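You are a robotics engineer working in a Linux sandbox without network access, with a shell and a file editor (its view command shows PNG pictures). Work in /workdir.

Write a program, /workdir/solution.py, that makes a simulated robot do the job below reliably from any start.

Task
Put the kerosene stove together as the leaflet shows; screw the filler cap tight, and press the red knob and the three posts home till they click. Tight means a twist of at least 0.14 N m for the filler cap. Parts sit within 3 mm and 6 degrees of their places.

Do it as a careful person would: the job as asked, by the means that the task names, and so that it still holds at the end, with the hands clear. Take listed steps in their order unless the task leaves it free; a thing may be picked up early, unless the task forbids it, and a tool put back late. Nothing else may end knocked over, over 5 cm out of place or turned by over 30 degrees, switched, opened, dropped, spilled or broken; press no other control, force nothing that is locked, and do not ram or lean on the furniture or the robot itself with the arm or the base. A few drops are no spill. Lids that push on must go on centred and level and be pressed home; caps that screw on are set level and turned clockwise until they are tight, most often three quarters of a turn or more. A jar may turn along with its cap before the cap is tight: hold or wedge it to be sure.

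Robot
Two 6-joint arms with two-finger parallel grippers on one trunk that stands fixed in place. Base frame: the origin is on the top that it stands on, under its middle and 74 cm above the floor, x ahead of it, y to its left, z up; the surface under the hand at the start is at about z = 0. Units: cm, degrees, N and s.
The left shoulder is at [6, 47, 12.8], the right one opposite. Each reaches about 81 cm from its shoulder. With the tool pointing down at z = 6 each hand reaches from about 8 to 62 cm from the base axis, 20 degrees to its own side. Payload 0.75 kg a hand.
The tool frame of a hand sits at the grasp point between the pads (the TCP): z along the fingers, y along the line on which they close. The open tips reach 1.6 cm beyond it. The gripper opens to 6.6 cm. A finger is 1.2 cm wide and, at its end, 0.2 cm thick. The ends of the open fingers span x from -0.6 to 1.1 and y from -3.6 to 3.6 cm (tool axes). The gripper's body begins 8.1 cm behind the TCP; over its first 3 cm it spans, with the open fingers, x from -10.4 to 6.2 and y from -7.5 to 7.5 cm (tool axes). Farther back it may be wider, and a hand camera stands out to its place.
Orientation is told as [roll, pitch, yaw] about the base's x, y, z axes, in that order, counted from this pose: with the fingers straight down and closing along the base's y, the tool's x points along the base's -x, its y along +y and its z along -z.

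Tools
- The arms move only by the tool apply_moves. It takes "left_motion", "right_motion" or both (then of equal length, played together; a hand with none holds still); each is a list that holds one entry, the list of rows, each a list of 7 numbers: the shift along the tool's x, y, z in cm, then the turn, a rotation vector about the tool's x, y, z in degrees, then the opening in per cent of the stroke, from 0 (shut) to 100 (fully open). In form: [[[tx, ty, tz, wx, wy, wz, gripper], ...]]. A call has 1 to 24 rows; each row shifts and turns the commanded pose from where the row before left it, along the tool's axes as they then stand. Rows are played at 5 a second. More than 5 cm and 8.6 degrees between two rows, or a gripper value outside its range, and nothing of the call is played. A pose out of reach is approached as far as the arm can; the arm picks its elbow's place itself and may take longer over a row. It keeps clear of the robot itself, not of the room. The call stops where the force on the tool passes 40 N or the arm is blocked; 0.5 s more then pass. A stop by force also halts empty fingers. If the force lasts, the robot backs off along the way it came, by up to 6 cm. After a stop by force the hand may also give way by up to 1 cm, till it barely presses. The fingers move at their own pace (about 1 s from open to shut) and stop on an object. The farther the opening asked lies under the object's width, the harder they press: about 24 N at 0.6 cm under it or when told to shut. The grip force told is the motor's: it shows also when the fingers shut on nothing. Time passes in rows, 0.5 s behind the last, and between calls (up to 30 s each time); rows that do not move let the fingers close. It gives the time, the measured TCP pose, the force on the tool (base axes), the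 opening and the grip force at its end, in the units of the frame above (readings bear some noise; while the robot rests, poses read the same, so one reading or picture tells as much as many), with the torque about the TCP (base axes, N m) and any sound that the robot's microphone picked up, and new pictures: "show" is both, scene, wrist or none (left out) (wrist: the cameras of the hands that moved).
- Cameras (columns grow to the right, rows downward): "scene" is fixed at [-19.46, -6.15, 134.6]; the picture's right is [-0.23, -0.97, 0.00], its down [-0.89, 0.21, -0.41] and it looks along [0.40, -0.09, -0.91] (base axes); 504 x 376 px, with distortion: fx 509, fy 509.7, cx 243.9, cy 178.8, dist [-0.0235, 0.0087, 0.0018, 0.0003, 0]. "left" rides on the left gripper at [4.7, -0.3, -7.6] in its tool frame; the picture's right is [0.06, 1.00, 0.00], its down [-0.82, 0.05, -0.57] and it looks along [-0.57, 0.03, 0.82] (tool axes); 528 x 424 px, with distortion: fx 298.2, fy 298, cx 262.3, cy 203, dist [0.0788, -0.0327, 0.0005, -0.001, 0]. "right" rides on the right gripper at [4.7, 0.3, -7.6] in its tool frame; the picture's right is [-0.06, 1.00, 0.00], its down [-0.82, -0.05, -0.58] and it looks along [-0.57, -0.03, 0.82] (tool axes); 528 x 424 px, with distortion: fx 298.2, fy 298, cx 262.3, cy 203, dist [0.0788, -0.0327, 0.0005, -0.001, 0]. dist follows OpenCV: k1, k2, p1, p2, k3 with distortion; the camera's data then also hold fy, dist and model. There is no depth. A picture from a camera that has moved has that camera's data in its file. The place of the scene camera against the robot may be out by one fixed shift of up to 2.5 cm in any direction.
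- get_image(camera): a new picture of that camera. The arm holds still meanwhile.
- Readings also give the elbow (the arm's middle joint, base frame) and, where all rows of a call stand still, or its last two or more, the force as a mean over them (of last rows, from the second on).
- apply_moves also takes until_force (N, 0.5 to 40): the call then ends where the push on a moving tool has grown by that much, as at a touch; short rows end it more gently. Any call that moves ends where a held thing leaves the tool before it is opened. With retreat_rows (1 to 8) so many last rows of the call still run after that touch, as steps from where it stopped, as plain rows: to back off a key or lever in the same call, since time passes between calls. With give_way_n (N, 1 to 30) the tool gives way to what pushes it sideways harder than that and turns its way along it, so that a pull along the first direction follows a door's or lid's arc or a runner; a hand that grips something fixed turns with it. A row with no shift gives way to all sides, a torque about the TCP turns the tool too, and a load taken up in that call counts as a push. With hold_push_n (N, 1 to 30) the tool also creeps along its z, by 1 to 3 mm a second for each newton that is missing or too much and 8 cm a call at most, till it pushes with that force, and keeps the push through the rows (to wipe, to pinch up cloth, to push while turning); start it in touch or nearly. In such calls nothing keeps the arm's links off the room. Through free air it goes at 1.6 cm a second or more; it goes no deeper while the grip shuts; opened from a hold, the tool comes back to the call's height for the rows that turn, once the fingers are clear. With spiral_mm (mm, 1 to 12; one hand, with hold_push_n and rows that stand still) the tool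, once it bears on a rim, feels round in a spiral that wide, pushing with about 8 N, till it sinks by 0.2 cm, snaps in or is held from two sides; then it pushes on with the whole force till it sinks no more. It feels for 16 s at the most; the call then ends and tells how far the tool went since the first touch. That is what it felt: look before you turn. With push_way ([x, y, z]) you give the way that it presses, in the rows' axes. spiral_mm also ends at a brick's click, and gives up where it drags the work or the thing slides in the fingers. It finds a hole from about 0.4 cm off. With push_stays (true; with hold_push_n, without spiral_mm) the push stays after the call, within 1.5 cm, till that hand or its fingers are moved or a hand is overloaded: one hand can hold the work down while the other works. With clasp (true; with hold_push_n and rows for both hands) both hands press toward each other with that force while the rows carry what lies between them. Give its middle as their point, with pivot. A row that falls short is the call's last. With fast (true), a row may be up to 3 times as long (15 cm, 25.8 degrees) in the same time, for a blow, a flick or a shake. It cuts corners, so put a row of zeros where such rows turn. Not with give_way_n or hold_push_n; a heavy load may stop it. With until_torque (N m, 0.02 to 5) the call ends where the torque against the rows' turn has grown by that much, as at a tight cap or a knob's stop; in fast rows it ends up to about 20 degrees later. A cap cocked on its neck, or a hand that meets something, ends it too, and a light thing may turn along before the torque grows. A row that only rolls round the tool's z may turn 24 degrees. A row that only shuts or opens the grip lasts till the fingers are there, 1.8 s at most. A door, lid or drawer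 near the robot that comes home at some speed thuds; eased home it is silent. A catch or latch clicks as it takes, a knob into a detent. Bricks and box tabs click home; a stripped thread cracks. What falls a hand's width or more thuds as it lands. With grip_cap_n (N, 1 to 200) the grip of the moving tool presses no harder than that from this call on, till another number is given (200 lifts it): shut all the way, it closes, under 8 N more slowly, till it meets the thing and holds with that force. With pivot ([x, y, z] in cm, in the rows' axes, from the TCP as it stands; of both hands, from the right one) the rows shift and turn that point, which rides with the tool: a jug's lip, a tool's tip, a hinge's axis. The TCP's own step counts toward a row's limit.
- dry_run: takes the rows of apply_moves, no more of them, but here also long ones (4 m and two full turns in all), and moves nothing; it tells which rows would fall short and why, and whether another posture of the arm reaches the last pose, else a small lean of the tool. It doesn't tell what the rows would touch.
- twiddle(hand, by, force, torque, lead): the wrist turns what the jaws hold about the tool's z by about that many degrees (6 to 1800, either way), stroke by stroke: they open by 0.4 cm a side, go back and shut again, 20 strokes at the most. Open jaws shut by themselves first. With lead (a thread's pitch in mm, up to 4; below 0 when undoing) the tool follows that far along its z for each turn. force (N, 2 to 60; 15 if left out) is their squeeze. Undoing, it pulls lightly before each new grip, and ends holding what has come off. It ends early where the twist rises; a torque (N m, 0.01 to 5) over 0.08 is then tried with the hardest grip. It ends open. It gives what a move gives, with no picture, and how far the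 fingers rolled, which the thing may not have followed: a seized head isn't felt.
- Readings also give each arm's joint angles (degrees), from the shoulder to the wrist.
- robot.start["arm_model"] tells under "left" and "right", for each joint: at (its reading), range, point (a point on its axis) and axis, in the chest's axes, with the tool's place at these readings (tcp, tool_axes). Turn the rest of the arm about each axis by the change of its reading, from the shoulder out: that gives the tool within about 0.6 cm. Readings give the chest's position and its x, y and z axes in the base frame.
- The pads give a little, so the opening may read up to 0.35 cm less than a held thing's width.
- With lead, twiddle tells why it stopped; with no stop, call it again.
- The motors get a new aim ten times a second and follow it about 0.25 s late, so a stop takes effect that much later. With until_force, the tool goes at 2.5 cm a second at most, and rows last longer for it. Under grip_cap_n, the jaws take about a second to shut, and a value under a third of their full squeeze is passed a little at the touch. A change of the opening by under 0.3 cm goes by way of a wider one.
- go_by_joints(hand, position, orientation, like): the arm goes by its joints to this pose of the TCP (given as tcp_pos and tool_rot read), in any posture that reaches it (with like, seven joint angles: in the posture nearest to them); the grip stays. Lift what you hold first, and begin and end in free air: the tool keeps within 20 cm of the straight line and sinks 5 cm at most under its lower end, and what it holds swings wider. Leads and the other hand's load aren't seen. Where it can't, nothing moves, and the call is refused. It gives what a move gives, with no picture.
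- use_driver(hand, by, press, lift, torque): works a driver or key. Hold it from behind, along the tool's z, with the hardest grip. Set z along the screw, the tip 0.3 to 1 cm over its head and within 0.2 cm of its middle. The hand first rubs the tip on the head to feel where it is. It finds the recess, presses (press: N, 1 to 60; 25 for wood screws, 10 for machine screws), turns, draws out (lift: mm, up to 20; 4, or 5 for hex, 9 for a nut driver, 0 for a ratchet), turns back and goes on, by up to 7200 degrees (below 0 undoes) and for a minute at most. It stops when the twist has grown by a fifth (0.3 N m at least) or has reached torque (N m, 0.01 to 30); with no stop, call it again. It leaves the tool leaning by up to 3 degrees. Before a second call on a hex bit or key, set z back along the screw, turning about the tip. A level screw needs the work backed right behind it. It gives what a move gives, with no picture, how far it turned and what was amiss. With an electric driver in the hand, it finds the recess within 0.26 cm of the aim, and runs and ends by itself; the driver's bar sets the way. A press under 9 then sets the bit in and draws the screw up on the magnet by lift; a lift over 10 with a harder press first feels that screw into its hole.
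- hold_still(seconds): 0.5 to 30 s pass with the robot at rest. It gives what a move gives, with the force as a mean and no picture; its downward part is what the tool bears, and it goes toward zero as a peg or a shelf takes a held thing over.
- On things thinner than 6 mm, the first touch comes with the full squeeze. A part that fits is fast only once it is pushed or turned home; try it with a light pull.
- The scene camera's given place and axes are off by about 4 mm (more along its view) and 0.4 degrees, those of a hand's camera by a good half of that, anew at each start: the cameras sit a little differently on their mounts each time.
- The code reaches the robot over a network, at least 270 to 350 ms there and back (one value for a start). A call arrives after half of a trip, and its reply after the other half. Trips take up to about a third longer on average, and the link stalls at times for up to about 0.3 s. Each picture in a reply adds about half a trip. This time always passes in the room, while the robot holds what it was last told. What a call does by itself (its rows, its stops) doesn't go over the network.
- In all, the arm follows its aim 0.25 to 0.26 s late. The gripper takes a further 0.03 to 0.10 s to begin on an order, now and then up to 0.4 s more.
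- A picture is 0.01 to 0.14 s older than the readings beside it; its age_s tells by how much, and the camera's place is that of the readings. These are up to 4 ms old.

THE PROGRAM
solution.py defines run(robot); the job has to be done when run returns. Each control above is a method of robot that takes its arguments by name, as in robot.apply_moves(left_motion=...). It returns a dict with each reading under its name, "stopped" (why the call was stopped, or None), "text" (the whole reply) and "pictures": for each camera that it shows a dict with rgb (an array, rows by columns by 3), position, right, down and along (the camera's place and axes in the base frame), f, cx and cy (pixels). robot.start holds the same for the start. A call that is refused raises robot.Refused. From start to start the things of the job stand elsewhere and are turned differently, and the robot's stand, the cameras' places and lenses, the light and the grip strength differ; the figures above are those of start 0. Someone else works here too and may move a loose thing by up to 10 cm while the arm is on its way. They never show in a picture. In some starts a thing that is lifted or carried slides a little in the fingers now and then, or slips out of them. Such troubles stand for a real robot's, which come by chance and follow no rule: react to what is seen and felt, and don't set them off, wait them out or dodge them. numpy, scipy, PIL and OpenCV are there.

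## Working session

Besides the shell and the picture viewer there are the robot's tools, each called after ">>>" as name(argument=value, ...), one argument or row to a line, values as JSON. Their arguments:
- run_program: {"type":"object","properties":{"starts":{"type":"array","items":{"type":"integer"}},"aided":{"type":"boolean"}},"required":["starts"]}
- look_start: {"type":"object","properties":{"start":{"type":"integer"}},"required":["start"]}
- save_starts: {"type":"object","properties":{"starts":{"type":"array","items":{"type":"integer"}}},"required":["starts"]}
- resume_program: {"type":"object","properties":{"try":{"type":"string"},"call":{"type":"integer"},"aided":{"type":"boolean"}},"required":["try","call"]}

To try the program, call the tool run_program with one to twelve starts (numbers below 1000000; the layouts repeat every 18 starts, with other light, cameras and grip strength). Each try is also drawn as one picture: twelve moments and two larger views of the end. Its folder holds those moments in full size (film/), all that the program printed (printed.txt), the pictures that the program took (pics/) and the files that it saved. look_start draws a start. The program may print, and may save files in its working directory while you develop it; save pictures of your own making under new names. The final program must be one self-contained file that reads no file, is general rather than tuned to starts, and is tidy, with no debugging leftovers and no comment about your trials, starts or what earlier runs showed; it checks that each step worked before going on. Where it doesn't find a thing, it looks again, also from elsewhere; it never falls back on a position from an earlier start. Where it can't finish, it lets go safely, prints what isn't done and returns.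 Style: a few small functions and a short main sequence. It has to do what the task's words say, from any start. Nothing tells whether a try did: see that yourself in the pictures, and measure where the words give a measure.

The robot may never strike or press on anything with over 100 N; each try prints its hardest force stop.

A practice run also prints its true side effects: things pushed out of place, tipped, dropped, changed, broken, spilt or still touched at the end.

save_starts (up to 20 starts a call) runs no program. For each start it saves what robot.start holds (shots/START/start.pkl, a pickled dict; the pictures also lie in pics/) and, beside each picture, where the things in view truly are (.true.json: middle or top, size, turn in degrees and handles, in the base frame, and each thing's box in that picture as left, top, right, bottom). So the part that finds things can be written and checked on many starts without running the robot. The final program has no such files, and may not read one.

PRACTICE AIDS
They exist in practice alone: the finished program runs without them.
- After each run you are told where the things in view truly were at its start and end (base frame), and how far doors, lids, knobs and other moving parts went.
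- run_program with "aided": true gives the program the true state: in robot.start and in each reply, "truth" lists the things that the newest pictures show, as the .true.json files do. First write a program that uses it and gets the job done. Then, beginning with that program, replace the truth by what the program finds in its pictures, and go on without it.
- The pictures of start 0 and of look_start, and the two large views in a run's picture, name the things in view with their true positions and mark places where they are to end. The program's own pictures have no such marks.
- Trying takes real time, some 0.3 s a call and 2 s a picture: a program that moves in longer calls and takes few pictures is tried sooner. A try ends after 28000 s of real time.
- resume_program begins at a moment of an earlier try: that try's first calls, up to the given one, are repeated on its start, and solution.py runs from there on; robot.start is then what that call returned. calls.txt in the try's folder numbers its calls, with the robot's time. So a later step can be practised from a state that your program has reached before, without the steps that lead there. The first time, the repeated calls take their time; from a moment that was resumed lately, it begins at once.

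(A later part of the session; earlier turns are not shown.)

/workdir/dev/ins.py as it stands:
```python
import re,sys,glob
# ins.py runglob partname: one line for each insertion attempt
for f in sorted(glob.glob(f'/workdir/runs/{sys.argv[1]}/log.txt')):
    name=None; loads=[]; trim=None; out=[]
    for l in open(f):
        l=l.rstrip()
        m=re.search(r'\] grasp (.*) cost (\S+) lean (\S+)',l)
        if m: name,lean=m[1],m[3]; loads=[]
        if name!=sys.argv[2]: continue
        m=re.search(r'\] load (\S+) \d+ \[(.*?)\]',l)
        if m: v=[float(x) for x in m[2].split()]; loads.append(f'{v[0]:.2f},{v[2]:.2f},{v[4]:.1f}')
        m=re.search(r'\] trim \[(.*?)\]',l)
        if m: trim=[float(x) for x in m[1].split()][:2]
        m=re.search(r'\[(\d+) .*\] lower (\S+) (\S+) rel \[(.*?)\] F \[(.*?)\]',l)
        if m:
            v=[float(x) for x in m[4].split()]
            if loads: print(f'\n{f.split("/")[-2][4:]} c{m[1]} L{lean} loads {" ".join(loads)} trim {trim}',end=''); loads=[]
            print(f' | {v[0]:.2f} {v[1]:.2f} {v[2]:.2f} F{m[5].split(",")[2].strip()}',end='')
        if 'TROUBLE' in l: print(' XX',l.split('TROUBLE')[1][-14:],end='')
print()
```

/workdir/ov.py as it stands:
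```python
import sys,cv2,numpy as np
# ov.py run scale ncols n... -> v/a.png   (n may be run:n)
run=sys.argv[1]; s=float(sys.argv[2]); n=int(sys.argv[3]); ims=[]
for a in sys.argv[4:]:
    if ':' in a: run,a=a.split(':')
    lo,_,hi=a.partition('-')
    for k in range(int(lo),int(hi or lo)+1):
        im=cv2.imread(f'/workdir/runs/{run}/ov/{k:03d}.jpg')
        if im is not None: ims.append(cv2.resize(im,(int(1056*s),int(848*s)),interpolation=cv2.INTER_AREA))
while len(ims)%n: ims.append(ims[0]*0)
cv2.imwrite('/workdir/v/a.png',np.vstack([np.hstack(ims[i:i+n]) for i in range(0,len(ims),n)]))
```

>>> run_program(
  starts=[72,73,68,57,59,60,63,64],
)

```text
start 72: the program ran to its end; ended at 310 s after 171 calls; force stops 0; side effects: none; picture: runs/015_start72/film.png
truly, at the start (base frame, cm): stove tank middle [33.0, -18.0, 4.3], turned -90.0 degrees; wick tube middle [22.1, 17.0, 3.1], turned 70.0 degrees; wick tube middle [20.4, 12.3, 3.1], turned 70.0 degrees; wick tube middle [18.7, 7.6, 3.1], turned 70.0 degrees; wick tube middle [17.0, 2.9, 3.1], turned 70.0 degrees; wick tube middle [24.6, 10.8, 3.1], turned 70.0 degrees; wick tube middle [22.9, 6.1, 3.1], turned 70.0 degrees; burner plate middle [48.1, 1.1, 1.0], turned -87.0 degrees; narrow sleeve middle [45.3, 14.3, 3.6], turned 122.0 degrees; wide sleeve middle [40.2, -58.4, 3.6], turned 91.0 degrees; heat shield middle [25.9, -55.4, 3.0], turned 92.0 degrees; flame spreader middle [51.9, -18.3, 1.2], turned 93.0 degrees; pot ring middle [42.8, -40.0, 1.2], turned -84.0 degrees; steel post middle [30.5, 12.4, 7.2], turned 70.0 degrees; steel post middle [28.5, 6.7, 7.2], turned 70.0 degrees; steel post middle [26.5, 1.1, 7.2], turned 70.0 degrees
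truly, at the end (base frame, cm): stove tank middle [33.0, -18.0, 4.3], turned -90.0 degrees; wick tube middle [22.1, 17.0, 3.1], turned 70.0 degrees; wick tube middle [20.4, 12.3, 3.1], turned 70.0 degrees; wick tube middle [18.7, 7.6, 3.1], turned 70.0 degrees; wick tube middle [17.0, 2.9, 3.1], turned 70.0 degrees; wick tube middle [24.6, 10.8, 3.1], turned 70.0 degrees; wick tube middle [22.9, 6.1, 3.1], turned 70.0 degrees; burner plate middle [48.1, 1.1, 1.0], turned -87.0 degrees; narrow sleeve middle [45.3, 14.3, 3.6], turned 122.0 degrees; wide sleeve middle [40.2, -58.4, 3.6], turned 91.0 degrees; heat shield middle [25.9, -55.4, 3.0], turned 92.0 degrees; flame spreader middle [51.9, -18.3, 1.2], turned 93.0 degrees; pot ring middle [42.8, -40.0, 1.2], turned -84.0 degrees; steel post middle [30.5, 12.4, 7.2], turned 70.0 degrees; steel post middle [28.5, 6.7, 7.2], turned 70.0 degrees; steel post middle [26.5, 1.1, 7.2], turned 70.0 degrees
Stopped: the arm was stopped. Not fitted: knob, cap, tube, tube, tube, tube, tube, tube, plate, shield, wide sleeve, narrow sleeve, spreader, post, post, post, ring.

start 73: the program ran to its end; ended at 1669 s after 845 calls; force stops 0; side effects: none; picture: runs/015_start73/film.png
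truly, at the start (base frame, cm): stove tank middle [33.0, -28.0, 4.3], turned -90.0 degrees; wick tube middle [15.7, 1.5, 3.1], turned 115.0 degrees; wick tube middle [17.8, -3.1, 3.1], turned 115.0 degrees; wick tube middle [19.9, -7.6, 3.1], turned 115.0 degrees; wick tube middle [22.0, -12.2, 3.1], turned 115.0 degrees; wick tube middle [21.9, -1.2, 3.1], turned 115.0 degrees; wick tube middle [24.0, -5.7, 3.1], turned 115.0 degrees; burner plate middle [42.6, -9.1, 1.0], turned -95.0 degrees; narrow sleeve middle [49.7, 3.8, 3.6], turned 99.0 degrees; wide sleeve middle [49.2, -68.4, 3.6], turned 75.0 degrees; heat shield middle [20.3, -63.5, 3.0], turned 96.0 degrees; flame spreader middle [48.6, -32.9, 1.2], turned 118.0 degrees; pot ring middle [37.4, -49.6, 1.2], turned -88.0 degrees; steel post middle [25.0, 4.1, 7.2], turned 115.0 degrees; steel post middle [27.5, -1.4, 7.2], turned 115.0 degrees; steel post middle [30.0, -6.8, 7.2], turned 115.0 degrees
truly, at the end (base frame, cm): stove tank middle [33.1, -28.0, 4.3], turned -90.0 degrees; burner plate middle [33.2, -27.9, 9.6], turned -150.0 degrees; narrow sleeve middle [33.2, -27.8, 12.5], turned 114.0 degrees; wide sleeve middle [33.2, -27.7, 12.5], turned -151.0 degrees; heat shield middle [33.2, -27.9, 11.9], turned -173.0 degrees; flame spreader middle [33.2, -27.7, 16.6], turned 87.0 degrees; pot ring middle [37.0, -55.8, 1.2], turned -90.0 degrees; steel post middle [25.0, -27.9, 11.7], turned 46.0 degrees; steel post middle [37.1, -35.0, 11.7], turned 163.0 degrees; steel post middle [37.2, -21.0, 11.7], turned 21.0 degrees; filler cap middle [29.2, -21.1, 6.2], turned 155.0 degrees; wick knob middle [29.1, -34.8, 6.4], turned 103.0 degrees; cinnamon cup middle [40.7, 37.5, 2.0], turned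 90.0 degrees; coriander cup middle [32.3, 37.2, 2.0], turned 90.0 degrees; round spice box middle [33.5, 54.0, 1.8], turned -90.0 degrees; chilli cup middle [24.0, 38.0, 2.0], turned 90.0 degrees
Stopped: the ring has caught on a rim. Not fitted: ring.

start 68: the program ran to its end; ended at 1363 s after 705 calls; force stops 0; side effects: none; picture: runs/015_start68/film.png
truly, at the start (base frame, cm): stove tank middle [33.0, -18.0, 4.3], turned -90.0 degrees; wick tube middle [24.8, 12.5, 3.1], turned 89.0 degrees; wick tube middle [24.7, 7.5, 3.1], turned 89.0 degrees; wick tube middle [24.6, 2.5, 3.1], turned 89.0 degrees; wick tube middle [24.5, -2.5, 3.1], turned 89.0 degrees; wick tube middle [29.2, 7.4, 3.1], turned 89.0 degrees; wick tube middle [29.1, 2.4, 3.1], turned 89.0 degrees; burner plate middle [46.6, 0.7, 1.0], turned -98.0 degrees; narrow sleeve middle [41.8, 12.9, 3.6], turned 56.0 degrees; wide sleeve middle [47.1, -58.2, 3.6], turned 91.0 degrees; heat shield middle [21.8, -55.3, 3.0], turned 109.0 degrees; flame spreader middle [48.7, -22.4, 1.2], turned 93.0 degrees; pot ring middle [39.5, -40.0, 1.2], turned -90.0 degrees; steel post middle [34.3, 10.8, 7.2], turned 89.0 degrees; steel post middle [34.2, 4.8, 7.2], turned 89.0 degrees; steel post middle [34.1, -1.2, 7.2], turned 89.0 degrees
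truly, at the end (base frame, cm): stove tank middle [33.4, -18.8, 4.3], turned -90.0 degrees; burner plate middle [33.5, -18.7, 9.6], turned -150.0 degrees; narrow sleeve middle [33.5, -18.6, 12.5], turned 56.0 degrees; wide sleeve middle [33.5, -18.7, 12.5], turned 153.0 degrees; heat shield middle [33.5, -18.8, 11.9], turned -143.0 degrees; flame spreader middle [33.5, -18.7, 16.6], turned 50.0 degrees; pot ring middle [33.4, -18.7, 18.4], turned 30.0 degrees; steel post middle [25.3, -18.8, 11.7], turned 31.0 degrees; steel post middle [37.4, -25.8, 11.7], turned 78.0 degrees; steel post middle [37.5, -11.8, 11.7], turned 77.0 degrees; wick knob middle [29.4, -25.6, 6.4], turned 128.0 degrees; cinnamon cup middle [40.7, 47.5, 2.0], turned 90.0 degrees; coriander cup middle [32.3, 47.2, 2.0], turned 90.0 degrees; cardamom cup middle [32.7, 39.2, 2.0], turned 90.0 degrees; cup lid middle [41.0, 39.3, 0.6], turned 90.0 degrees; chilli cup middle [24.0, 48.0, 2.0], turned 90.0 degrees

start 57: the program ran to its end; ended at 1505 s after 770 calls; force stops 0; side effects: none; picture: runs/015_start57/film.png
truly, at the start (base frame, cm): stove tank middle [33.0, -18.0, 4.3], turned -90.0 degrees; wick tube middle [24.5, 12.1, 3.1], turned 85.0 degrees; wick tube middle [24.0, 7.1, 3.1], turned 85.0 degrees; wick tube middle [23.6, 2.1, 3.1], turned 85.0 degrees; wick tube middle [23.1, -2.8, 3.1], turned 85.0 degrees; wick tube middle [28.5, 6.7, 3.1], turned 85.0 degrees; wick tube middle [28.0, 1.7, 3.1], turned 85.0 degrees; burner plate middle [45.2, 0.9, 1.0], turned -89.0 degrees; narrow sleeve middle [43.5, 14.3, 3.6], turned 92.0 degrees; wide sleeve middle [42.3, -55.4, 3.6], turned 93.0 degrees; heat shield middle [21.7, -56.7, 3.0], turned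 88.0 degrees; flame spreader middle [48.4, -14.1, 1.2], turned 107.0 degrees; pot ring middle [41.5, -39.3, 1.2], turned -91.0 degrees; steel post middle [33.8, 9.7, 7.2], turned 85.0 degrees; steel post middle [33.2, 3.8, 7.2], turned 85.0 degrees; steel post middle [32.7, -2.2, 7.2], turned 85.0 degrees
truly, at the end (base frame, cm): stove tank middle [33.0, -18.0, 4.3], turned -90.0 degrees; burner plate middle [33.1, -17.8, 9.6], turned -150.0 degrees; narrow sleeve middle [33.0, -17.9, 12.5], turned 72.0 degrees; wide sleeve middle [33.0, -17.9, 12.5], turned 123.0 degrees; heat shield middle [33.1, -18.0, 11.9], turned 180.0 degrees; flame spreader middle [33.0, -18.0, 16.6], turned -102.0 degrees; pot ring middle [33.0, -18.0, 18.4], turned 30.0 degrees; steel post middle [24.9, -18.0, 11.7], turned 35.0 degrees; steel post middle [37.0, -25.0, 11.7], turned 151.0 degrees; filler cap middle [29.0, -11.2, 6.2], turned -43.0 degrees; cinnamon cup middle [40.7, 47.5, 2.0], turned 90.0 degrees; coriander cup middle [32.3, 47.2, 2.0], turned 90.0 degrees; cardamom cup middle [32.7, 39.2, 2.0], turned 90.0 degrees; cup lid middle [41.0, 39.3, 0.6], turned 90.0 degrees; chilli cup middle [24.0, 48.0, 2.0], turned 90.0 degrees; pepper cup middle [24.5, 39.5, 2.0], turned 90.0 degrees

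start 59: the program ran to its end; ended at 1266 s after 653 calls; force stops 0; side effects: none; picture: runs/015_start59/film.png
truly, at the start (base frame, cm): stove tank middle [31.5, -18.6, 4.3], turned -88.0 degrees; wick tube middle [19.2, 16.5, 3.1], turned 72.0 degrees; wick tube middle [17.7, 11.7, 3.1], turned 72.0 degrees; wick tube middle [16.1, 7.0, 3.1], turned 72.0 degrees; wick tube middle [14.5, 2.2, 3.1], turned 72.0 degrees; wick tube middle [21.9, 10.3, 3.1], turned 72.0 degrees; wick tube middle [20.4, 5.6, 3.1], turned 72.0 degrees; burner plate middle [43.9, 1.3, 1.0], turned -93.0 degrees; narrow sleeve middle [44.7, 15.9, 3.6], turned 78.0 degrees; wide sleeve middle [40.0, -57.9, 3.6], turned 104.0 degrees; heat shield middle [21.9, -56.8, 3.0], turned 101.0 degrees; flame spreader middle [49.3, -20.5, 1.2], turned 113.0 degrees; pot ring middle [42.3, -40.8, 1.2], turned -90.0 degrees; steel post middle [27.8, 12.0, 7.2], turned 72.0 degrees; steel post middle [25.9, 6.3, 7.2], turned 72.0 degrees; steel post middle [24.0, 0.7, 7.2], turned 72.0 degrees
truly, at the end (base frame, cm): stove tank middle [31.5, -18.6, 4.3], turned -88.0 degrees; burner plate middle [31.6, -18.4, 9.6], turned -88.0 degrees; narrow sleeve middle [31.5, -18.4, 12.5], turned -10.0 degrees; wide sleeve middle [31.5, -18.5, 12.5], turned 166.0 degrees; heat shield middle [31.6, -18.3, 11.9], turned -151.0 degrees; flame spreader middle [31.5, -18.4, 16.6], turned 115.0 degrees; pot ring middle [31.5, -18.5, 18.4], turned 32.0 degrees; steel post middle [23.4, -18.8, 11.7], turned 12.0 degrees; steel post middle [35.4, -11.4, 11.7], turned 16.0 degrees; wick knob middle [27.8, -25.5, 6.4], turned 151.0 degrees; cinnamon cup middle [40.7, 47.5, 2.0],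 turned 90.0 degrees; coriander cup middle [32.3, 47.2, 2.0], turned 90.0 degrees; cardamom cup middle [32.7, 39.2, 2.0], turned 90.0 degrees; cup lid middle [41.0, 39.3, 0.6], turned 90.0 degrees; chilli cup middle [24.0, 48.0, 2.0], turned 90.0 degrees; pepper cup middle [24.5, 39.5, 2.0], turned 90.0 degrees

start 60: the program ran to its end; ended at 1045 s after 528 calls; force stops 0; side effects: none; picture: runs/015_start60/film.png
truly, at the start (base frame, cm): stove tank middle [33.0, -28.0, 4.3], turned -90.0 degrees; wick tube middle [17.2, 0.8, 3.1], turned 93.0 degrees; wick tube middle [17.4, -4.2, 3.1], turned 93.0 degrees; wick tube middle [17.7, -9.1, 3.1], turned 93.0 degrees; wick tube middle [18.0, -14.1, 3.1], turned 93.0 degrees; wick tube middle [21.9, -3.9, 3.1], turned 93.0 degrees; wick tube middle [22.2, -8.9, 3.1], turned 93.0 degrees; burner plate middle [42.1, -9.7, 1.0], turned -83.0 degrees; narrow sleeve middle [34.9, 6.4, 3.6], turned 82.0 degrees; wide sleeve middle [36.7, -67.1, 3.6], turned 83.0 degrees; heat shield middle [20.7, -63.9, 3.0], turned 90.0 degrees; flame spreader middle [48.7, -25.8, 1.2], turned 88.0 degrees; pot ring middle [40.9, -49.7, 1.2], turned -91.0 degrees; steel post middle [26.7, -0.2, 7.2], turned 93.0 degrees; steel post middle [27.1, -6.1, 7.2], turned 93.0 degrees; steel post middle [27.4, -12.1, 7.2], turned 93.0 degrees
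truly, at the end (base frame, cm): stove tank middle [33.1, -27.9, 4.3], turned -90.0 degrees; burner plate middle [33.1, -27.9, 9.6], turned -32.0 degrees; narrow sleeve middle [33.1, -28.0, 12.5], turned -23.0 degrees; wide sleeve middle [33.1, -27.9, 12.5], turned 129.0 degrees; heat shield middle [33.2, -28.0, 11.9], turned 166.0 degrees; flame spreader middle [33.1, -27.9, 16.6], turned -149.0 degrees; pot ring middle [33.1, -27.9, 18.4], turned 30.0 degrees; steel post middle [25.0, -27.9, 11.7], turned 30.0 degrees; steel post middle [37.1, -35.0, 11.7], turned 150.0 degrees; filler cap middle [29.1, -21.1, 6.2], turned 33.0 degrees; wick knob middle [29.1, -34.8, 6.4], turned -100.0 degrees; cinnamon cup middle [40.7, 37.5, 2.0], turned 90.0 degrees; coriander cup middle [32.3, 37.2, 2.0], turned 90.0 degrees; round spice box middle [33.5, 54.0, 1.8], turned -90.0 degrees; chilli cup middle [24.0, 38.0, 2.0], turned 90.0 degrees; cardamom cup middle [32.7, 29.2, 2.0], turned 90.0 degrees

start 63: the program ran to its end; ended at 1213 s after 628 calls; force stops 0; side effects: none; picture: runs/015_start63/film.png
truly, at the start (base frame, cm): stove tank middle [33.0, -18.0, 4.3], turned -90.0 degrees; wick tube middle [24.0, 12.9, 3.1], turned 79.0 degrees; wick tube middle [23.1, 8.0, 3.1], turned 79.0 degrees; wick tube middle [22.2, 3.1, 3.1], turned 79.0 degrees; wick tube middle [21.3, -1.8, 3.1], turned 79.0 degrees; wick tube middle [27.5, 7.2, 3.1], turned 79.0 degrees; wick tube middle [26.6, 2.2, 3.1], turned 79.0 degrees; burner plate middle [45.0, 0.3, 1.0], turned -87.0 degrees; narrow sleeve middle [44.7, 14.7, 3.6], turned 60.0 degrees; wide sleeve middle [39.9, -57.9, 3.6], turned 78.0 degrees; heat shield middle [22.1, -55.6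, 3.0], turned 120.0 degrees; flame spreader middle [48.6, -23.6, 1.2], turned 69.0 degrees; pot ring middle [39.5, -40.0, 1.2], turned -90.0 degrees; steel post middle [33.1, 9.7, 7.2], turned 79.0 degrees; steel post middle [32.0, 3.8, 7.2], turned 79.0 degrees; steel post middle [30.9, -2.1, 7.2], turned 79.0 degrees
truly, at the end (base frame, cm): stove tank middle [33.0, -18.0, 4.3], turned -90.0 degrees; wick tube middle [36.0, -19.7, 7.6], turned 165.0 degrees; wick tube middle [30.1, -16.3, 7.6], turned 100.0 degrees; burner plate middle [33.0, -18.1, 9.6], turned -90.0 degrees; narrow sleeve middle [33.1, -18.0, 12.5], turned 6.0 degrees; wide sleeve middle [33.0, -18.0, 12.5], turned 133.0 degrees; heat shield middle [33.1, -18.0, 11.9], turned -164.0 degrees; flame spreader middle [33.0, -18.1, 16.6], turned 58.0 degrees; pot ring middle [33.0, -18.0, 18.4], turned 30.0 degrees; steel post middle [24.9, -18.0, 11.7], turned 15.0 degrees; steel post middle [37.1, -11.0, 11.7], turned 60.0 degrees; wick knob middle [29.1, -24.8, 6.4], turned 107.0 degrees; cinnamon cup middle [40.7, 47.5, 2.0], turned 90.0 degrees; coriander cup middle [32.3, 47.2, 2.0], turned 90.0 degrees; cardamom cup middle [32.7, 39.2, 2.0], turned 90.0 degrees; cup lid middle [41.0, 39.3, 0.6], turned 90.0 degrees

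start 64: the program ran to its end; ended at 1233 s after 635 calls; force stops 0; side effects: none; picture: runs/015_start64/film.png
truly, at the start (base frame, cm): stove tank middle [33.0, -18.0, 4.3], turned -90.0 degrees; burner plate middle [40.5, 1.3, 1.0], turned -91.0 degrees; narrow sleeve middle [43.8, 16.2, 3.6], turned 86.0 degrees; wide sleeve middle [43.7, -58.9, 3.6], turned 83.0 degrees; heat shield middle [24.8, -54.5, 3.0], turned 98.0 degrees; flame spreader middle [48.8, -16.1, 1.2], turned 59.0 degrees; pot ring middle [44.6, -40.3, 1.2], turned -93.0 degrees; steel post middle [27.8, 14.0, 7.2], turned 85.0 degrees; steel post middle [27.3, 8.0, 7.2], turned 85.0 degrees; steel post middle [26.7, 2.1, 7.2], turned 85.0 degrees; filler cap middle [18.8, -26.1, 0.9], turned 79.0 degrees; wick knob middle [27.6, -42.4, 1.0], turned 69.0 degrees; cinnamon cup middle [40.7, 47.5, 2.0], turned 90.0 degrees; coriander cup middle [32.3, 47.2, 2.0], turned 90.0 degrees; cup lid middle [41.0, 39.3, 0.6], turned 90.0 degrees; cardamom cup middle [32.7, 39.2, 2.0], turned 90.0 degrees
truly, at the end (base frame, cm): stove tank middle [32.8, -18.2, 4.3], turned -89.0 degrees; burner plate middle [32.8, -18.2, 9.6], turned -150.0 degrees; narrow sleeve middle [32.9, -18.2, 12.5], turned 7.0 degrees; wide sleeve middle [32.9, -18.2, 12.5], turned 144.0 degrees; heat shield middle [32.8, -18.2, 11.9], turned -173.0 degrees; flame spreader middle [32.9, -18.2, 16.6], turned 17.0 degrees; pot ring middle [32.9, -18.2, 18.4], turned 31.0 degrees; steel post middle [24.7, -18.3, 11.7], turned 13.0 degrees; steel post middle [37.0, -25.1, 11.7], turned 134.0 degrees; filler cap middle [28.7, -11.4, 6.2], turned 51.0 degrees; cinnamon cup middle [40.7, 47.5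, 2.0], turned 90.0 degrees; coriander cup middle [32.3, 47.2, 2.0], turned 90.0 degrees; cardamom cup middle [32.7, 39.2, 2.0], turned 90.0 degrees; cup lid middle [41.0, 39.3, 0.6], turned 90.0 degrees; chilli cup middle [24.0, 48.0, 2.0], turned 90.0 degrees; pepper cup middle [24.5, 39.5, 2.0], turned 90.0 degrees
```

```bash
cd /workdir; for s in 72 73 68 57 59 60 63 64; do echo "== $s"; grep -E "TROUBLE|Trace|Error" runs/015_start$s/log.txt; done; awk -F'[[ ]' '$2>=62 && $2<=82' runs/015_start72/log.txt | grep -v -E "fits|survey"| cut -c1-300
```

```text
== 72
[67 137] TROUBLE the arm was stopped
[78 156] TROUBLE the arm was stopped
[89 174] TROUBLE the arm was stopped
[100 192] TROUBLE the arm was stopped
[111 210] TROUBLE the arm was stopped
[122 229] TROUBLE the arm was stopped
[133 247] TROUBLE the arm was stopped
[144 266] TROUBLE the arm was stopped
[155 283] TROUBLE the arm was stopped
[166 302] TROUBLE the arm was stopped
== 73
[403 823] TROUBLE the rack has moved or was not seen clearly
[422 865] TROUBLE the rack has moved or was not seen clearly
[441 908] TROUBLE the rack has moved or was not seen clearly
[460 950] TROUBLE the rack has moved or was not seen clearly
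[668 1364] TROUBLE the ring has caught on a rim
[682 1386] TROUBLE the ring has caught on a rim
[696 1408] TROUBLE the ring has caught on a rim
[708 1428] TROUBLE the ring has caught on a rim
[722 1450] TROUBLE the ring has caught on a rim
[755 1515] TROUBLE the ring has caught on a rim
[767 1535] TROUBLE the ring has caught on a rim
[779 1555] TROUBLE the ring has caught on a rim
[814 1619] TROUBLE the ring has caught on a rim
[830 1643] TROUBLE the ring has caught on a rim
== 68
[165 348] TROUBLE the arm was stopped
[203 421] TROUBLE the tube has caught on a rim
[215 438] TROUBLE the tube has caught on a rim
[296 592] TROUBLE the tube has caught on a rim
[362 716] TROUBLE the tube has caught on a rim
[585 1148] TROUBLE the post has caught on a rim
[599 1172] TROUBLE the post has caught on a rim
[636 1243] TROUBLE the post has caught on a rim
[681 1326] TROUBLE the ring has not gone home
== 57
[65 130] TROUBLE the knob is not where it was
[320 645] TROUBLE the tube has caught on a rim
[384 766] TROUBLE the plate has not gone home
[403 794] TROUBLE the plate has not gone home
[431 848] TROUBLE the shield has left the fingers
[581 1146] TROUBLE the spreader has left the fingers
[657 1288] TROUBLE the post has caught on a rim
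[673 1315] TROUBLE the post has caught on a rim
== 59
[183 381] TROUBLE the tube has caught on a rim
[219 445] TROUBLE the tube has caught on a rim
[281 559] TROUBLE the tube has caught on a rim
[321 634] TROUBLE the tube has caught on a rim
[394 764] TROUBLE the plate has not gone home
== 60
== 63
[157 316] TROUBLE the cap is not between the fingers
[358 698] TROUBLE the arm was stopped
[367 714] TROUBLE the shield is not where it was
== 64
[161 327] TROUBLE the cap is not between the fingers
[299 594] TROUBLE the tube has caught on a rim
[580 1136] TROUBLE the post has caught on a rim
[62 102] view 8 cal 0.65
[62 102] adjust [-0.   -0.01 -0.09  3.54 -0.47  0.22  0.48  0.04 -0.24  0.33 -0.2   0.38] [ 32.53 -17.23] 1.22 rms 0.53
[62 102] grasp knob cost 5.12 lean 8.0 heading 30.0 [ 18.18 -41.5    0.  ]
[64 132]    play 21 miss [-0.2  -0.04 -0.11  0.1  -0.31 -0.04] cm [0.16 0.06 0.04] w 6.6 F [0.0, -0.8, 1.1]
[65 133] found 0.65 60 [ 0.06 -0.04  0.    0.   -0.   -0.  ]
[65 133] view 20 pre knob 0.65
[66 136]    play 2 miss [ 0.01 -0.48  0.11 -0.08  0.01  0.08] cm [ 0.   -0.02  0.08] w 4.39 F [0.6, 1.4, 1.7]
[67 137]   >> apply_moves right hand out of reach, approached as far as the arm can: row 2 (row 2: the arm would meet the robot's body; short by 0.4 cm and 0.0 degrees)
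[67 137] TROUBLE the arm was stopped
[68 140]    play 5 miss [-0.12 -0.1  -0.14  0.18 -0.2  -0.51] cm [0.12 0.09 0.07] w 4.39 F [-1.3, -0.1, -1.7]
[69 142]    play 1 miss [-0.12  0.13 -0.11  0.02 -0.11  0.08] cm [0.09 0.02 0.01] w 6.6 F [1.0, 0.4, -0.4]
[70 144]    play 1 miss [-0.33 -0.52  0.34  0.1  -0.22  0.19] cm [-0.15  0.16  0.13] w 6.6 F [-1.4, 0.0, -0.3]
[72 146]    play 2 miss [ 0.06  0.04 -0.22 -0.1   0.14  0.19] cm [0.02 0.   0.09] w 6.6 F [-3.2, 0.2, -3.2]
[72 146] grasp knob cost 5.08 lean 8.0 heading 30.0 [ 18.25 -41.5    0.  ]
[75 150]    play 2 miss [ 0.14  0.15 -0.18 -0.21 -0.15  0.3 ] cm [0.15 0.03 0.03] w 6.6 F [-2.1, -1.5, -0.7]
[76 151] found 0.59 60 [ 0.04  0.01  0.   -0.   -0.   -0.  ]
[76 151] view 21 pre knob 0.59
[77 154]    play 2 miss [ 0.15  0.03 -0.19  0.17 -0.18  0.12] cm [0.13 0.16 0.05] w 4.39 F [0.0, 0.9, 1.8]
[78 156]   >> apply_moves right hand out of reach, approached as far as the arm can: row 3 (row 3: the arm would meet the robot's body; short by 0.7 cm and 0.0 degrees)
[78 156] TROUBLE the arm was stopped
[79 158]    play 5 miss [-0.04  0.32  0.05 -0.09 -0.12 -0.33] cm [ 0.   -0.04 -0.1 ] w 4.39 F [0.2, -0.3, -3.1]
[80 160]    play 1 miss [-0.22 -0.12  0.   -0.01 -0.2  -0.3 ] cm [ 0.09 -0.02  0.02] w 6.6 F [-0.6, 0.0, 0.9]
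[81 162]    play 1 miss [ 0.08  0.02 -0.2  -0.   -0.32 -0.12] cm [ 0.17 -0.05  0.09] w 6.6 F [2.8, 0.5, 2.5]
```

```bash
cd /workdir && python3 dev/ins.py '015*' ring; python3 dev/ins.py '015*' post; python3 dev/ins.py '014*' ring;python3 dev/ins.py '013*' ring
```

```text
start57 c758 L8.0 loads 0.00,-0.06,0.1 0.02,0.03,-0.0 0.00,0.01,0.1 trim [0.1, 0.15] | 0.03 0.03 0.51 F-2.1 | 0.05 -0.05 0.32 F-1.7 | 0.09 -0.06 0.09 F1.3
start59 c642 L8.0 loads -0.01,-0.09,0.2 -0.01,-0.01,0.0 -0.00,0.00,0.1 0.00,-0.00,-0.1 trim [0.0, 0.06] | 0.05 -0.04 0.45 F-2.4 | 0.05 -0.04 0.41 F-3.5 | 0.03 -0.04 0.06 F1.0
start60 c517 L8.0 loads 0.01,0.03,0.6 0.03,0.04,-0.0 0.02,0.02,-0.0 trim [-0.02, 0.09] | 0.10 0.08 0.58 F4.4 | 0.08 0.08 0.58 F2.4 | 0.04 0.01 0.07 F7.3
start63 c618 L8.0 loads -0.03,-0.11,-0.5 -0.05,-0.06,0.3 -0.02,-0.02,0.1 -0.02,-0.02,0.1 trim [-0.05, 0.14] | 0.00 0.01 0.47 F-3.3 | 0.01 0.03 0.20 F0.0 | 0.03 0.00 0.03 F3.2
start64 c624 L8.0 loads -0.01,-0.05,0.1 0.00,0.01,0.1 0.00,0.00,0.1 0.00,0.00,-0.0 trim [0.05, -0.05] | 0.04 0.09 0.56 F-2.8 | 0.03 0.09 0.24 F-3.0 | 0.02 -0.04 -0.02 F2.7
start68 c676 L8.0 loads -0.03,0.07,0.4 0.01,0.02,0.1 0.00,0.01,0.1 0.00,0.00,-0.0 trim [-0.01, 0.05] | 0.08 0.03 0.94 F0.5 | 0.10 0.08 0.54 F-0.4 | 0.08 0.14 0.52 F5.7 XX  not gone home
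start68 c693 L8.0 loads -0.00,-0.01,-3.8 0.01,0.00,-0.2 0.01,0.01,0.0 trim [-0.0, 0.04] | -0.06 0.04 0.61 F-1.9 | -0.02 -0.06 0.43 F-3.0 | -0.05 -0.03 0.13 F-1.7
start73 c668 L8.0 loads -0.01,0.03,-0.1 0.01,0.01,-0.1 0.01,0.01,0.0 trim [-0.04, 0.01] | -0.03 0.05 1.11 F10.3 XX aught on a rim
start73 c682 L8.0 loads -0.00,-0.00,0.1 0.00,0.01,0.0 0.00,-0.00,-0.1 trim [0.01, 0.02] | -0.08 -0.02 1.12 F8.2 XX aught on a rim
start73 c696 L8.0 loads -0.00,-0.01,0.3 0.00,0.00,0.0 0.00,0.01,-0.1 trim [0.05, 0.03] | -0.03 0.01 1.14 F9.0 XX aught on a rim
start73 c708 L8.0 loads -0.00,-0.00,0.3 0.01,0.01,-0.0 -0.00,0.00,-0.0 trim [-0.0, 0.05] | 0.00 0.07 1.18 F9.2 XX aught on a rim
start73 c722 L8.0 loads 0.00,-0.00,-0.1 -0.00,-0.00,0.0 -0.01,-0.00,-0.0 trim [0.02, -0.05] | -0.08 -0.01 1.13 F9.8 XX aught on a rim
start73 c755 L8.0 loads -0.07,0.04,-0.5 -0.02,-0.02,0.0 -0.01,-0.01,-0.0 trim [0.03, -0.04] | 0.10 -0.08 1.16 F12.4 XX aught on a rim
start73 c767 L8.0 loads -0.00,-0.00,-1.0 0.00,0.00,-0.1 -0.00,-0.00,0.0 trim [0.01, 0.03] | 0.02 -0.04 1.18 F11.2 XX aught on a rim
start73 c779 L8.0 loads -0.00,0.00,-1.0 0.01,0.00,-0.0 0.00,0.00,-0.0 trim [-0.01, 0.03] | 0.03 -0.12 1.16 F9.4 XX aught on a rim
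start73 c814 L8.0 loads -0.06,0.02,-0.5 -0.01,-0.01,0.1 -0.00,-0.01,-0.1 trim [0.03, -0.11] | 0.09 -0.13 1.17 F9.4 XX aught on a rim
start73 c830 L8.0 loads -0.01,-0.01,-0.9 -0.00,0.00,-0.1 -0.00,0.00,0.0 trim [0.03, -0.09] | 0.06 -0.02 1.15 F9.5 XX aught on a rim

start57 c657 L16.0 loads -0.02,0.00,0.0 -0.00,-0.00,0.1 -0.01,-0.01,-0.0 trim [0.04, -0.01] | -0.06 0.11 0.94 F6.9 XX aught on a rim
start57 c673 L16.0 loads -0.00,0.00,-0.8 0.00,-0.00,0.0 0.01,0.00,0.1 trim [0.05, 0.05] | 0.04 0.11 1.02 F4.2 XX aught on a rim
start57 c688 L16.0 loads -0.00,-0.00,-1.0 0.01,0.01,0.1 -0.00,-0.00,0.0 trim [-0.01, -0.06] | -0.01 0.03 0.79 F1.2 | -0.15 0.07 0.01 F8.6
start57 c709 L16.0 loads 0.01,-0.05,-0.7 -0.00,-0.01,0.0 0.01,0.01,0.1 trim [-0.04, -0.01] | 0.14 -0.05 0.74 F1.3 | 0.21 -0.06 -0.11 F5.8
start57 c733 L24.0 loads 0.15,-1.25,1.4 0.02,-0.21,1.0 0.00,0.00,-0.0 trim [-0.07, -0.0] | -0.00 0.05 0.74 F1.3 | 0.07 0.08 0.05 F7.2
start59 c567 L16.0 loads -0.05,-0.02,1.1 -0.00,-0.01,-0.3 -0.01,-0.00,0.0 trim [-0.21, -0.21] | 0.08 0.02 0.73 F-0.4 | 0.08 -0.02 -0.09 F3.4
start59 c591 L16.0 loads -0.01,0.01,0.3 0.02,0.02,0.1 0.02,0.02,0.1 trim [0.11, 0.19] | -0.05 -0.12 0.83 F4.6 | -0.05 0.01 -0.12 F8.1
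start59 c615 L24.0 loads 0.02,0.07,0.2 0.02,-0.00,0.4 0.02,-0.00,-0.1 trim [-0.07, 0.02] | 0.06 0.03 0.75 F1.4 | 0.06 0.07 0.01 F5.8
start60 c446 L8.0 loads -0.03,-0.01,0.2 0.01,0.01,0.0 0.01,0.02,0.0 trim [0.11, 0.01] | -0.04 -0.02 0.85 F1.6 | -0.21 -0.02 0.12 F7.0
start60 c469 L8.0 loads -0.06,0.01,0.5 -0.00,-0.00,-0.0 -0.02,-0.00,-0.1 trim [0.03, -0.0] | 0.02 -0.06 0.66 F0.9 | -0.02 -0.04 0.01 F9.3
start60 c492 L8.0 loads 0.00,0.01,0.4 -0.02,-0.01,-0.0 -0.00,0.00,-0.0 trim [0.05, 0.0] | -0.02 -0.03 0.54 F1.7 | 0.02 0.06 -0.04 F7.3
start63 c549 L16.0 loads 0.02,-0.09,0.4 0.00,-0.01,0.0 -0.01,-0.01,-0.0 trim [0.06, -0.04] | -0.02 -0.07 0.45 F1.5 | 0.00 0.01 -0.11 F8.3
start63 c569 L16.0 loads 0.03,-0.13,-0.0 -0.03,-0.01,-0.1 -0.01,-0.02,-0.0 trim [-0.05, 0.03] | 0.06 -0.02 0.63 F1.5 | -0.09 -0.11 -0.13 F3.2
start63 c589 L24.0 loads -0.11,-0.14,0.0 -0.04,-0.01,-0.4 -0.01,0.00,-0.1 trim [-0.0, -0.0] | 0.04 0.08 0.80 F4.1 | 0.03 0.06 -0.08 F4.7
start64 c533 L16.0 loads -0.05,-0.01,0.6 -0.04,-0.04,-0.2 -0.04,-0.03,-0.1 trim [0.18, 0.02] | -0.01 0.18 0.96 F3.0 | -0.12 0.00 0.06 F2.3
start64 c558 L16.0 loads -0.02,-0.07,0.4 0.02,-0.11,0.1 0.01,-0.01,0.1 trim [0.06, 0.04] | 0.06 -0.07 0.58 F0.9 | 0.02 -0.02 0.02 F6.3
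start64 c580 L32.0 loads -0.05,-0.00,-0.6 -0.02,-0.01,-0.2 -0.02,-0.01,-0.9 -0.03,-0.73,-1.4 trim [0.01, -0.03] | 0.23 0.06 1.18 F16.7 XX aught on a rim
start64 c596 L32.0 loads -0.01,-1.20,0.6 0.03,-0.00,-0.2 0.02,0.00,0.1 trim [0.05, -0.12] | 0.05 -0.04 0.48 F1.4 | 0.16 0.03 0.01 F10.0
start68 c563 L16.0 loads -0.08,-0.06,0.6 -0.04,-0.04,-0.2 -0.03,-0.03,-0.1 trim [0.06, -0.07] | -0.02 -0.07 0.74 F1.2 | -0.11 -0.20 0.01 F4.1
start68 c585 L16.0 loads -0.06,-0.03,1.4 0.00,-0.02,-1.1 -0.02,-0.01,-0.1 trim [0.03, 0.03] | 0.12 -0.07 0.92 F5.3 XX aught on a rim
start68 c599 L16.0 loads -0.01,-0.01,-0.9 0.01,-0.00,-0.5 -0.01,-0.00,-0.1 trim [0.01, -0.04] | 0.25 -0.05 0.91 F5.8 XX aught on a rim
start68 c614 L16.0 loads -0.01,0.01,-0.6 0.02,-0.00,-1.1 -0.01,-0.01,-0.2 trim [0.05, -0.01] | -0.05 0.03 0.56 F0.5 | -0.18 0.08 -0.09 F8.2
start68 c636 L32.0 loads -0.05,0.01,-0.6 -0.02,0.01,-0.2 0.00,-0.01,0.0 trim [0.01, -0.01] | 0.12 0.18 1.00 F7.4 XX aught on a rim
start68 c651 L32.0 loads 0.00,0.01,-0.7 -0.02,-0.01,-0.1 0.00,0.01,-0.0 trim [-0.03, 0.02] | 0.01 0.02 0.73 F1.7 | 0.05 0.02 0.04 F6.3
start73 c598 L8.0 loads -0.06,0.06,0.7 0.00,-0.02,-0.9 -0.02,-0.02,-0.1 trim [-0.19, -0.15] | -0.06 -0.10 0.65 F1.0 | -0.02 -0.12 0.01 F8.0
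start73 c622 L8.0 loads -0.03,0.09,-0.3 -0.00,-0.01,0.1 0.01,0.02,-0.0 trim [-0.02, 0.15] | -0.10 0.07 0.67 F1.6 | -0.06 0.05 -0.11 F4.6
start73 c646 L8.0 loads 0.01,0.16,-0.6 0.02,0.03,0.4 0.04,0.06,0.1 trim [0.05, -0.13] | -0.06 0.07 0.64 F1.3 | -0.05 0.14 0.04 F9.3

start51 c691 L8.0 loads -0.00,0.00,0.2 0.02,0.03,-0.1 0.02,0.02,0.0 trim [0.04, -0.04] | -0.03 0.02 0.62 F-2.2 | -0.05 0.00 0.21 F-1.3 | -0.05 0.02 0.03 F2.2
start53 c581 L8.0 loads 0.01,0.02,0.2 0.01,0.01,0.0 -0.01,-0.01,0.1 0.00,0.01,-0.0 trim [-0.03, -0.01] | -0.02 0.02 0.43 F-3.4 | -0.02 0.04 0.10 F2.2 | -0.02 0.05 0.04 F1.5 XX issed the ring XX t where it was
start55 c712 L8.0 loads -0.06,-0.03,0.1 -0.01,-0.01,0.0 -0.01,-0.01,0.1 trim [0.04, -0.03] | 0.04 -0.08 0.54 F-2.4 | 0.08 -0.07 0.24 F-2.6 | -0.01 -0.04 0.06 F4.8

start44 c661 L8.0 loads -0.01,-0.03,-0.9 0.00,-0.01,-0.0 0.01,-0.02,-0.0 trim [0.01, -0.01] | 0.02 0.09 0.52 F0.2 | 0.01 0.06 0.34 F-1.0 | -0.03 -0.00 0.05 F-0.2
start46 c551 L8.0 loads -0.02,-0.04,-0.3 0.01,-0.01,-0.1 -0.00,0.00,-0.0 trim [0.0, 0.01] | -0.01 -0.01 0.55 F-2.4 | 0.04 0.04 0.26 F-3.3 | 0.09 0.02 0.12 F4.9
start48 c521 L8.0 loads 0.00,-0.02,-0.8 0.00,-0.01,-0.0 0.00,-0.00,-0.0 trim [-0.01, 0.04] | 0.00 -0.04 0.52 F-1.2 | 0.03 0.03 0.18 F-1.3 | 0.05 0.04 0.16 F5.0
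start49 c890 L8.0 loads -0.06,-0.05,-0.4 0.00,-0.01,-0.0 0.00,-0.00,-0.0 trim [0.08, 0.05] | 0.07 0.03 0.76 F-0.1 | 0.08 0.02 0.33 F-1.0 | 0.03 0.02 0.17 F3.0
```

```bash
cd /workdir && grep -v "   play" runs/015_start73/log.txt | awk -F'[[ ]' '$2>=585 && $2<=683' | cut -c1-200 | grep -v -E "trim|load|at grip|closed"; grep -E "\] stove|CHECKPOINT" runs/015_start73/log.txt | awk '{if ($3=="CHECKPOINT") printf "\n%s:", $5; else printf " %s/%s/%s", $4,$5,$NF}'
```

```text
[589 1200] stove 0.54 695 [ 0.08 -0.17  0.05 -0.03  0.05 -0.03]
[589 1200] view 130 post 0.54 695
[591 1205] stove 0.46 562 [ 0.01  0.04  0.02 -0.05  0.02 -0.2 ]
[591 1205] view 131 post 0.46 562
[593 1209] stove 0.44 470 [ 0.02 -0.02 -0.03 -0.05  0.04 -0.23]
[593 1209] view 132 post 0.44 470
[598 1217] lower 0.65 0.0 rel [-0.06 -0.1   0.65  0.42  0.17 -0.15] F [-0.7, 1.2, 1.0] w 1.07
[599 1218]   >> apply_moves heard: snap
[599 1218] lower 0 4 rel [-0.02 -0.12  0.01  0.62  0.06 -0.38] F [0.5, 1.1, 8.0] w 1.07
[603 1224] stove 0.51 758 [-0.06  0.05  0.11 -0.08  0.04  0.09]
[603 1224] view 133 post 0.51 758
[603 1224] check 0.54 129 [ 0.   -0.24 -0.    0.44 -0.1   0.  ]
[603 1224] view 134 check 0.54
[603 1224] CHECKPOINT 603 post
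[603 1224] grasp post cost 0.67 lean 8.0 heading 70.53 [27.   -1.87  0.5 ]
[606 1233] rack 0.53 334 [0.13 0.02 0.01 0.02 0.01 0.33] far 0.53
[606 1233] found 0.62 126 [ 0.13 -0.05  0.01  0.1  -0.    0.  ]
[606 1233] view 135 pre post 0.62
[613 1250] stove 0.53 927 [ 0.03  0.04  0.04 -0.04  0.   -0.05]
[613 1250] view 136 post 0.53 927
[615 1255] stove 0.46 461 [-0.1  -0.02  0.05 -0.    0.02 -0.02]
[615 1255] view 137 post 0.46 461
[617 1259] stove 0.44 448 [ 0.    0.02  0.03 -0.01  0.03  0.19]
[617 1259] view 138 post 0.44 448
[622 1267] lower 0.65 0.0 rel [-0.1   0.07  0.67 -0.5   0.32 -0.35] F [-0.1, -1.2, 1.6] w 1.07
[623 1268]   >> apply_moves heard: snap
[623 1268] lower 0 4 rel [-0.06  0.05 -0.11 -0.51  0.32 -0.51] F [2.6, 0.3, 4.6] w 1.07
[627 1274] stove 0.53 1246 [ 0.04 -0.01  0.12 -0.03  0.02  0.43]
[627 1274] view 139 post 0.53 1246
[627 1274] check 0.7 128 [-0.02  0.2   0.02 -0.24 -0.61 -0.  ]
[627 1274] view 140 check 0.70
[627 1274] CHECKPOINT 627 post
[627 1274] grasp post cost 0.49 lean 8.0 heading 70.86 [24.48  3.63  0.5 ]
[630 1285] rack 0.64 172 [ 0.09  0.11  0.01  0.01  0.   -0.76] far 0.64
[630 1285] found 0.63 126 [ 0.15 -0.09  0.01  0.07 -0.02  0.  ]
[630 1285] view 141 pre post 0.63
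[637 1301] stove 0.45 1001 [-0.   -0.08 -0.01 -0.03  0.01  0.08]
[637 1301] view 142 post 0.45 1001
[639 1305] stove 0.46 529 [ 0.03 -0.03 -0.02 -0.03  0.01  0.65]
[639 1305] view 143 post 0.46 529
[641 1309] stove 0.44 518 [ 0.03  0.01 -0.02 -0.03  0.02  0.39]
[641 1309] view 144 post 0.44 518
[646 1317] lower 0.65 0.0 rel [-0.06  0.07  0.64  0.34 -0.42  0.72] F [-0.6, 0.9, 1.3] w 1.07
[647 1319]   >> apply_moves heard: snap
[647 1319] lower 0 4 rel [-0.05  0.14  0.04  0.55 -0.51  0.89] F [-1.2, 1.7, 9.3] w 1.07
[651 1325] stove 0.46 1401 [ 0.04  0.06 -0.02 -0.12 -0.01  0.51]
[651 1325] view 145 post 0.46 1401
[651 1325] check 0.69 129 [-0.03  0.04  0.06  0.02 -0.45 -0.  ]
[651 1325] view 146 check 0.69
[651 1325] CHECKPOINT 651 ring
[651 1325] grasp ring cost 0.53 lean 8.0 heading -118.08 [ 36.32 -49.85   0.  ]
[655 1335] found 0.62 170 [ 0.17 -0.08  0.01 -0.01  0.01  0.09]
[655 1335] view 147 pre ring 0.62
[663 1354] stove 0.51 571 [-0.19  0.06  0.05 -0.03 -0.03 -0.19]
[663 1354] view 148 ring 0.51 571
[665 1357] stove 0.5 521 [-0.03  0.02  0.06 -0.02  0.01 -0.07]
[665 1357] view 149 ring 0.50 521
[667 1361] stove 0.49 471 [-0.    0.02  0.04 -0.03  0.    0.08]
[667 1361] view 150 ring 0.49 471
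[668 1364] lower 0.6 0.0 rel [-0.03  0.05  1.11  0.04  0.13 -0.44] F [-3.8, -1.6, 10.3] w 5.27
[668 1364] TROUBLE the ring has caught on a rim
[675 1373] stove 0.52 575 [ 0.01 -0.02  0.07 -0.    0.01  0.02]
[675 1373] view 151 ring 0.52 575
[677 1377] stove 0.5 527 [-0.   -0.01  0.05 -0.01  0.01  0.1 ]
[677 1377] view 152 ring 0.50 527
[679 1380] stove 0.47 490 [ 0.02 -0.01  0.05 -0.01  0.   -0.01]
[679 1380] view 153 ring 0.47 490
[682 1386] lower 0.6 0.0 rel [-0.08 -0.02  1.12 -0.04  0.26  0.01] F [-3.2, -0.7, 8.2] w 5.27
[682 1386] TROUBLE the ring has caught on a rim

knob: 0.57/352/-0.06] 0.54/343/-0.03] 0.5/316/0.07] 0.6/698/0.02]
cap: 0.52/408/0.13] 0.5/348/-0.12] 0.41/286/] 0.57/574/-0.08] 0.56/722/-0.26]
tube: 0.65/281/-0.04] 0.63/281/0.05] 0.62/271/0.06] 0.65/334/-0.06]
tube: 0.57/503/0.01] 0.56/390/] 0.54/356/-0.05] 0.58/699/-0.02]
tube: 0.57/594/] 0.57/501/0.15] 0.53/446/-0.08] 0.55/748/-0.07]
tube: 0.61/489/0.08] 0.56/409/-0.08] 0.57/384/] 0.57/866/0.01]
tube: 0.55/599/-0.01] 0.57/432/-0.07] 0.58/362/-0.04] 0.57/854/0.05]
tube: 0.54/690/-0.04] 0.51/579/0.11] 0.53/460/0.01] 0.57/938/-0.09]
plate: 0.5/399/]
shield: 0.43/627/0.27] 0.42/624/0.07] 0.46/622/0.04] 0.47/627/-0.08]
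wide: 0.47/169/-0.02] 0.41/368/0.03] 0.4/338/-0.05] 0.4/494/0.02]
narrow: 0.43/209/0.02] 0.44/313/-0.14] 0.44/313/-0.08] 0.49/494/0.04]
spreader: 0.4/511/-0.11] 0.39/504/0.06] 0.41/515/-0.01] 0.51/539/-0.05]
post: 0.54/695/-0.03] 0.46/562/] 0.44/470/-0.23] 0.51/758/0.09]
post: 0.53/927/-0.05] 0.46/461/-0.02] 0.44/448/0.19] 0.53/1246/0.43]
post: 0.45/1001/0.08] 0.46/529/0.65] 0.44/518/0.39] 0.46/1401/0.51]
ring: 0.51/571/-0.19] 0.5/521/-0.07] 0.49/471/0.08] 0.52/575/0.02] 0.5/527/] 0.47/490/-0.01] 0.52/581/0.13] 0.5/548/-0.17] 0.48/495/-0.06] 0.52/596/-0.02] 0.5/555/0.05] 0.48/486/0.07] 0.51/599/0.06] 0.5/544/-0.18] 0.47/491/0.12] 0.49/695/-3.67] 0.48/656/] 0.46/564/-0.14] 0.5/700/-0.08] 0.49/610/-0.02] 0.46/537/0.06] 0.52/671/0.17] 0.5/608/-0.11] 0.48/529/] 0.51/713/-0.17] 0.49/640/0.07] 0.47/567/0.05] 0.51/695/-0.01] 0.49/630/-0.06] 0.47/545/-0.04]
```

```bash
cd /workdir && grep -E "view .* ring" runs/015_start73/log.txt | tr '\n' ';' | cut -c1-1500; python3 ov.py 015_start73 0.9 2 146 150 168 169
```

```text
[655 1335] view 147 pre ring 0.62;[663 1354] view 148 ring 0.51 571;[665 1357] view 149 ring 0.50 521;[667 1361] view 150 ring 0.49 471;[675 1373] view 151 ring 0.52 575;[677 1377] view 152 ring 0.50 527;[679 1380] view 153 ring 0.47 490;[689 1395] view 154 ring 0.52 581;[691 1399] view 155 ring 0.50 548;[693 1403] view 156 ring 0.48 495;[703 1417] view 157 ring 0.52 596;[705 1421] view 158 ring 0.50 555;[707 1425] view 159 ring 0.48 486;[715 1436] view 160 ring 0.51 599;[717 1440] view 161 ring 0.50 544;[719 1444] view 162 ring 0.47 491;[741 1484] view 163 pre ring 0.62;[749 1502] view 164 ring 0.49 695;[751 1506] view 165 ring 0.48 656;[753 1510] view 166 ring 0.46 564;[762 1524] view 167 ring 0.50 700;[764 1528] view 168 ring 0.49 610;[766 1532] view 169 ring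 0.46 537;[774 1544] view 170 ring 0.52 671;[776 1548] view 171 ring 0.50 608;[778 1552] view 172 ring 0.48 529;[797 1584] view 173 pre ring 0.64;[805 1603] view 174 ring 0.51 713;[807 1607] view 175 ring 0.49 640;[809 1610] view 176 ring 0.47 567;[821 1628] view 177 ring 0.51 695;[823 1631] view 178 ring 0.49 630;[825 1635] view 179 ring 0.47 545;
```

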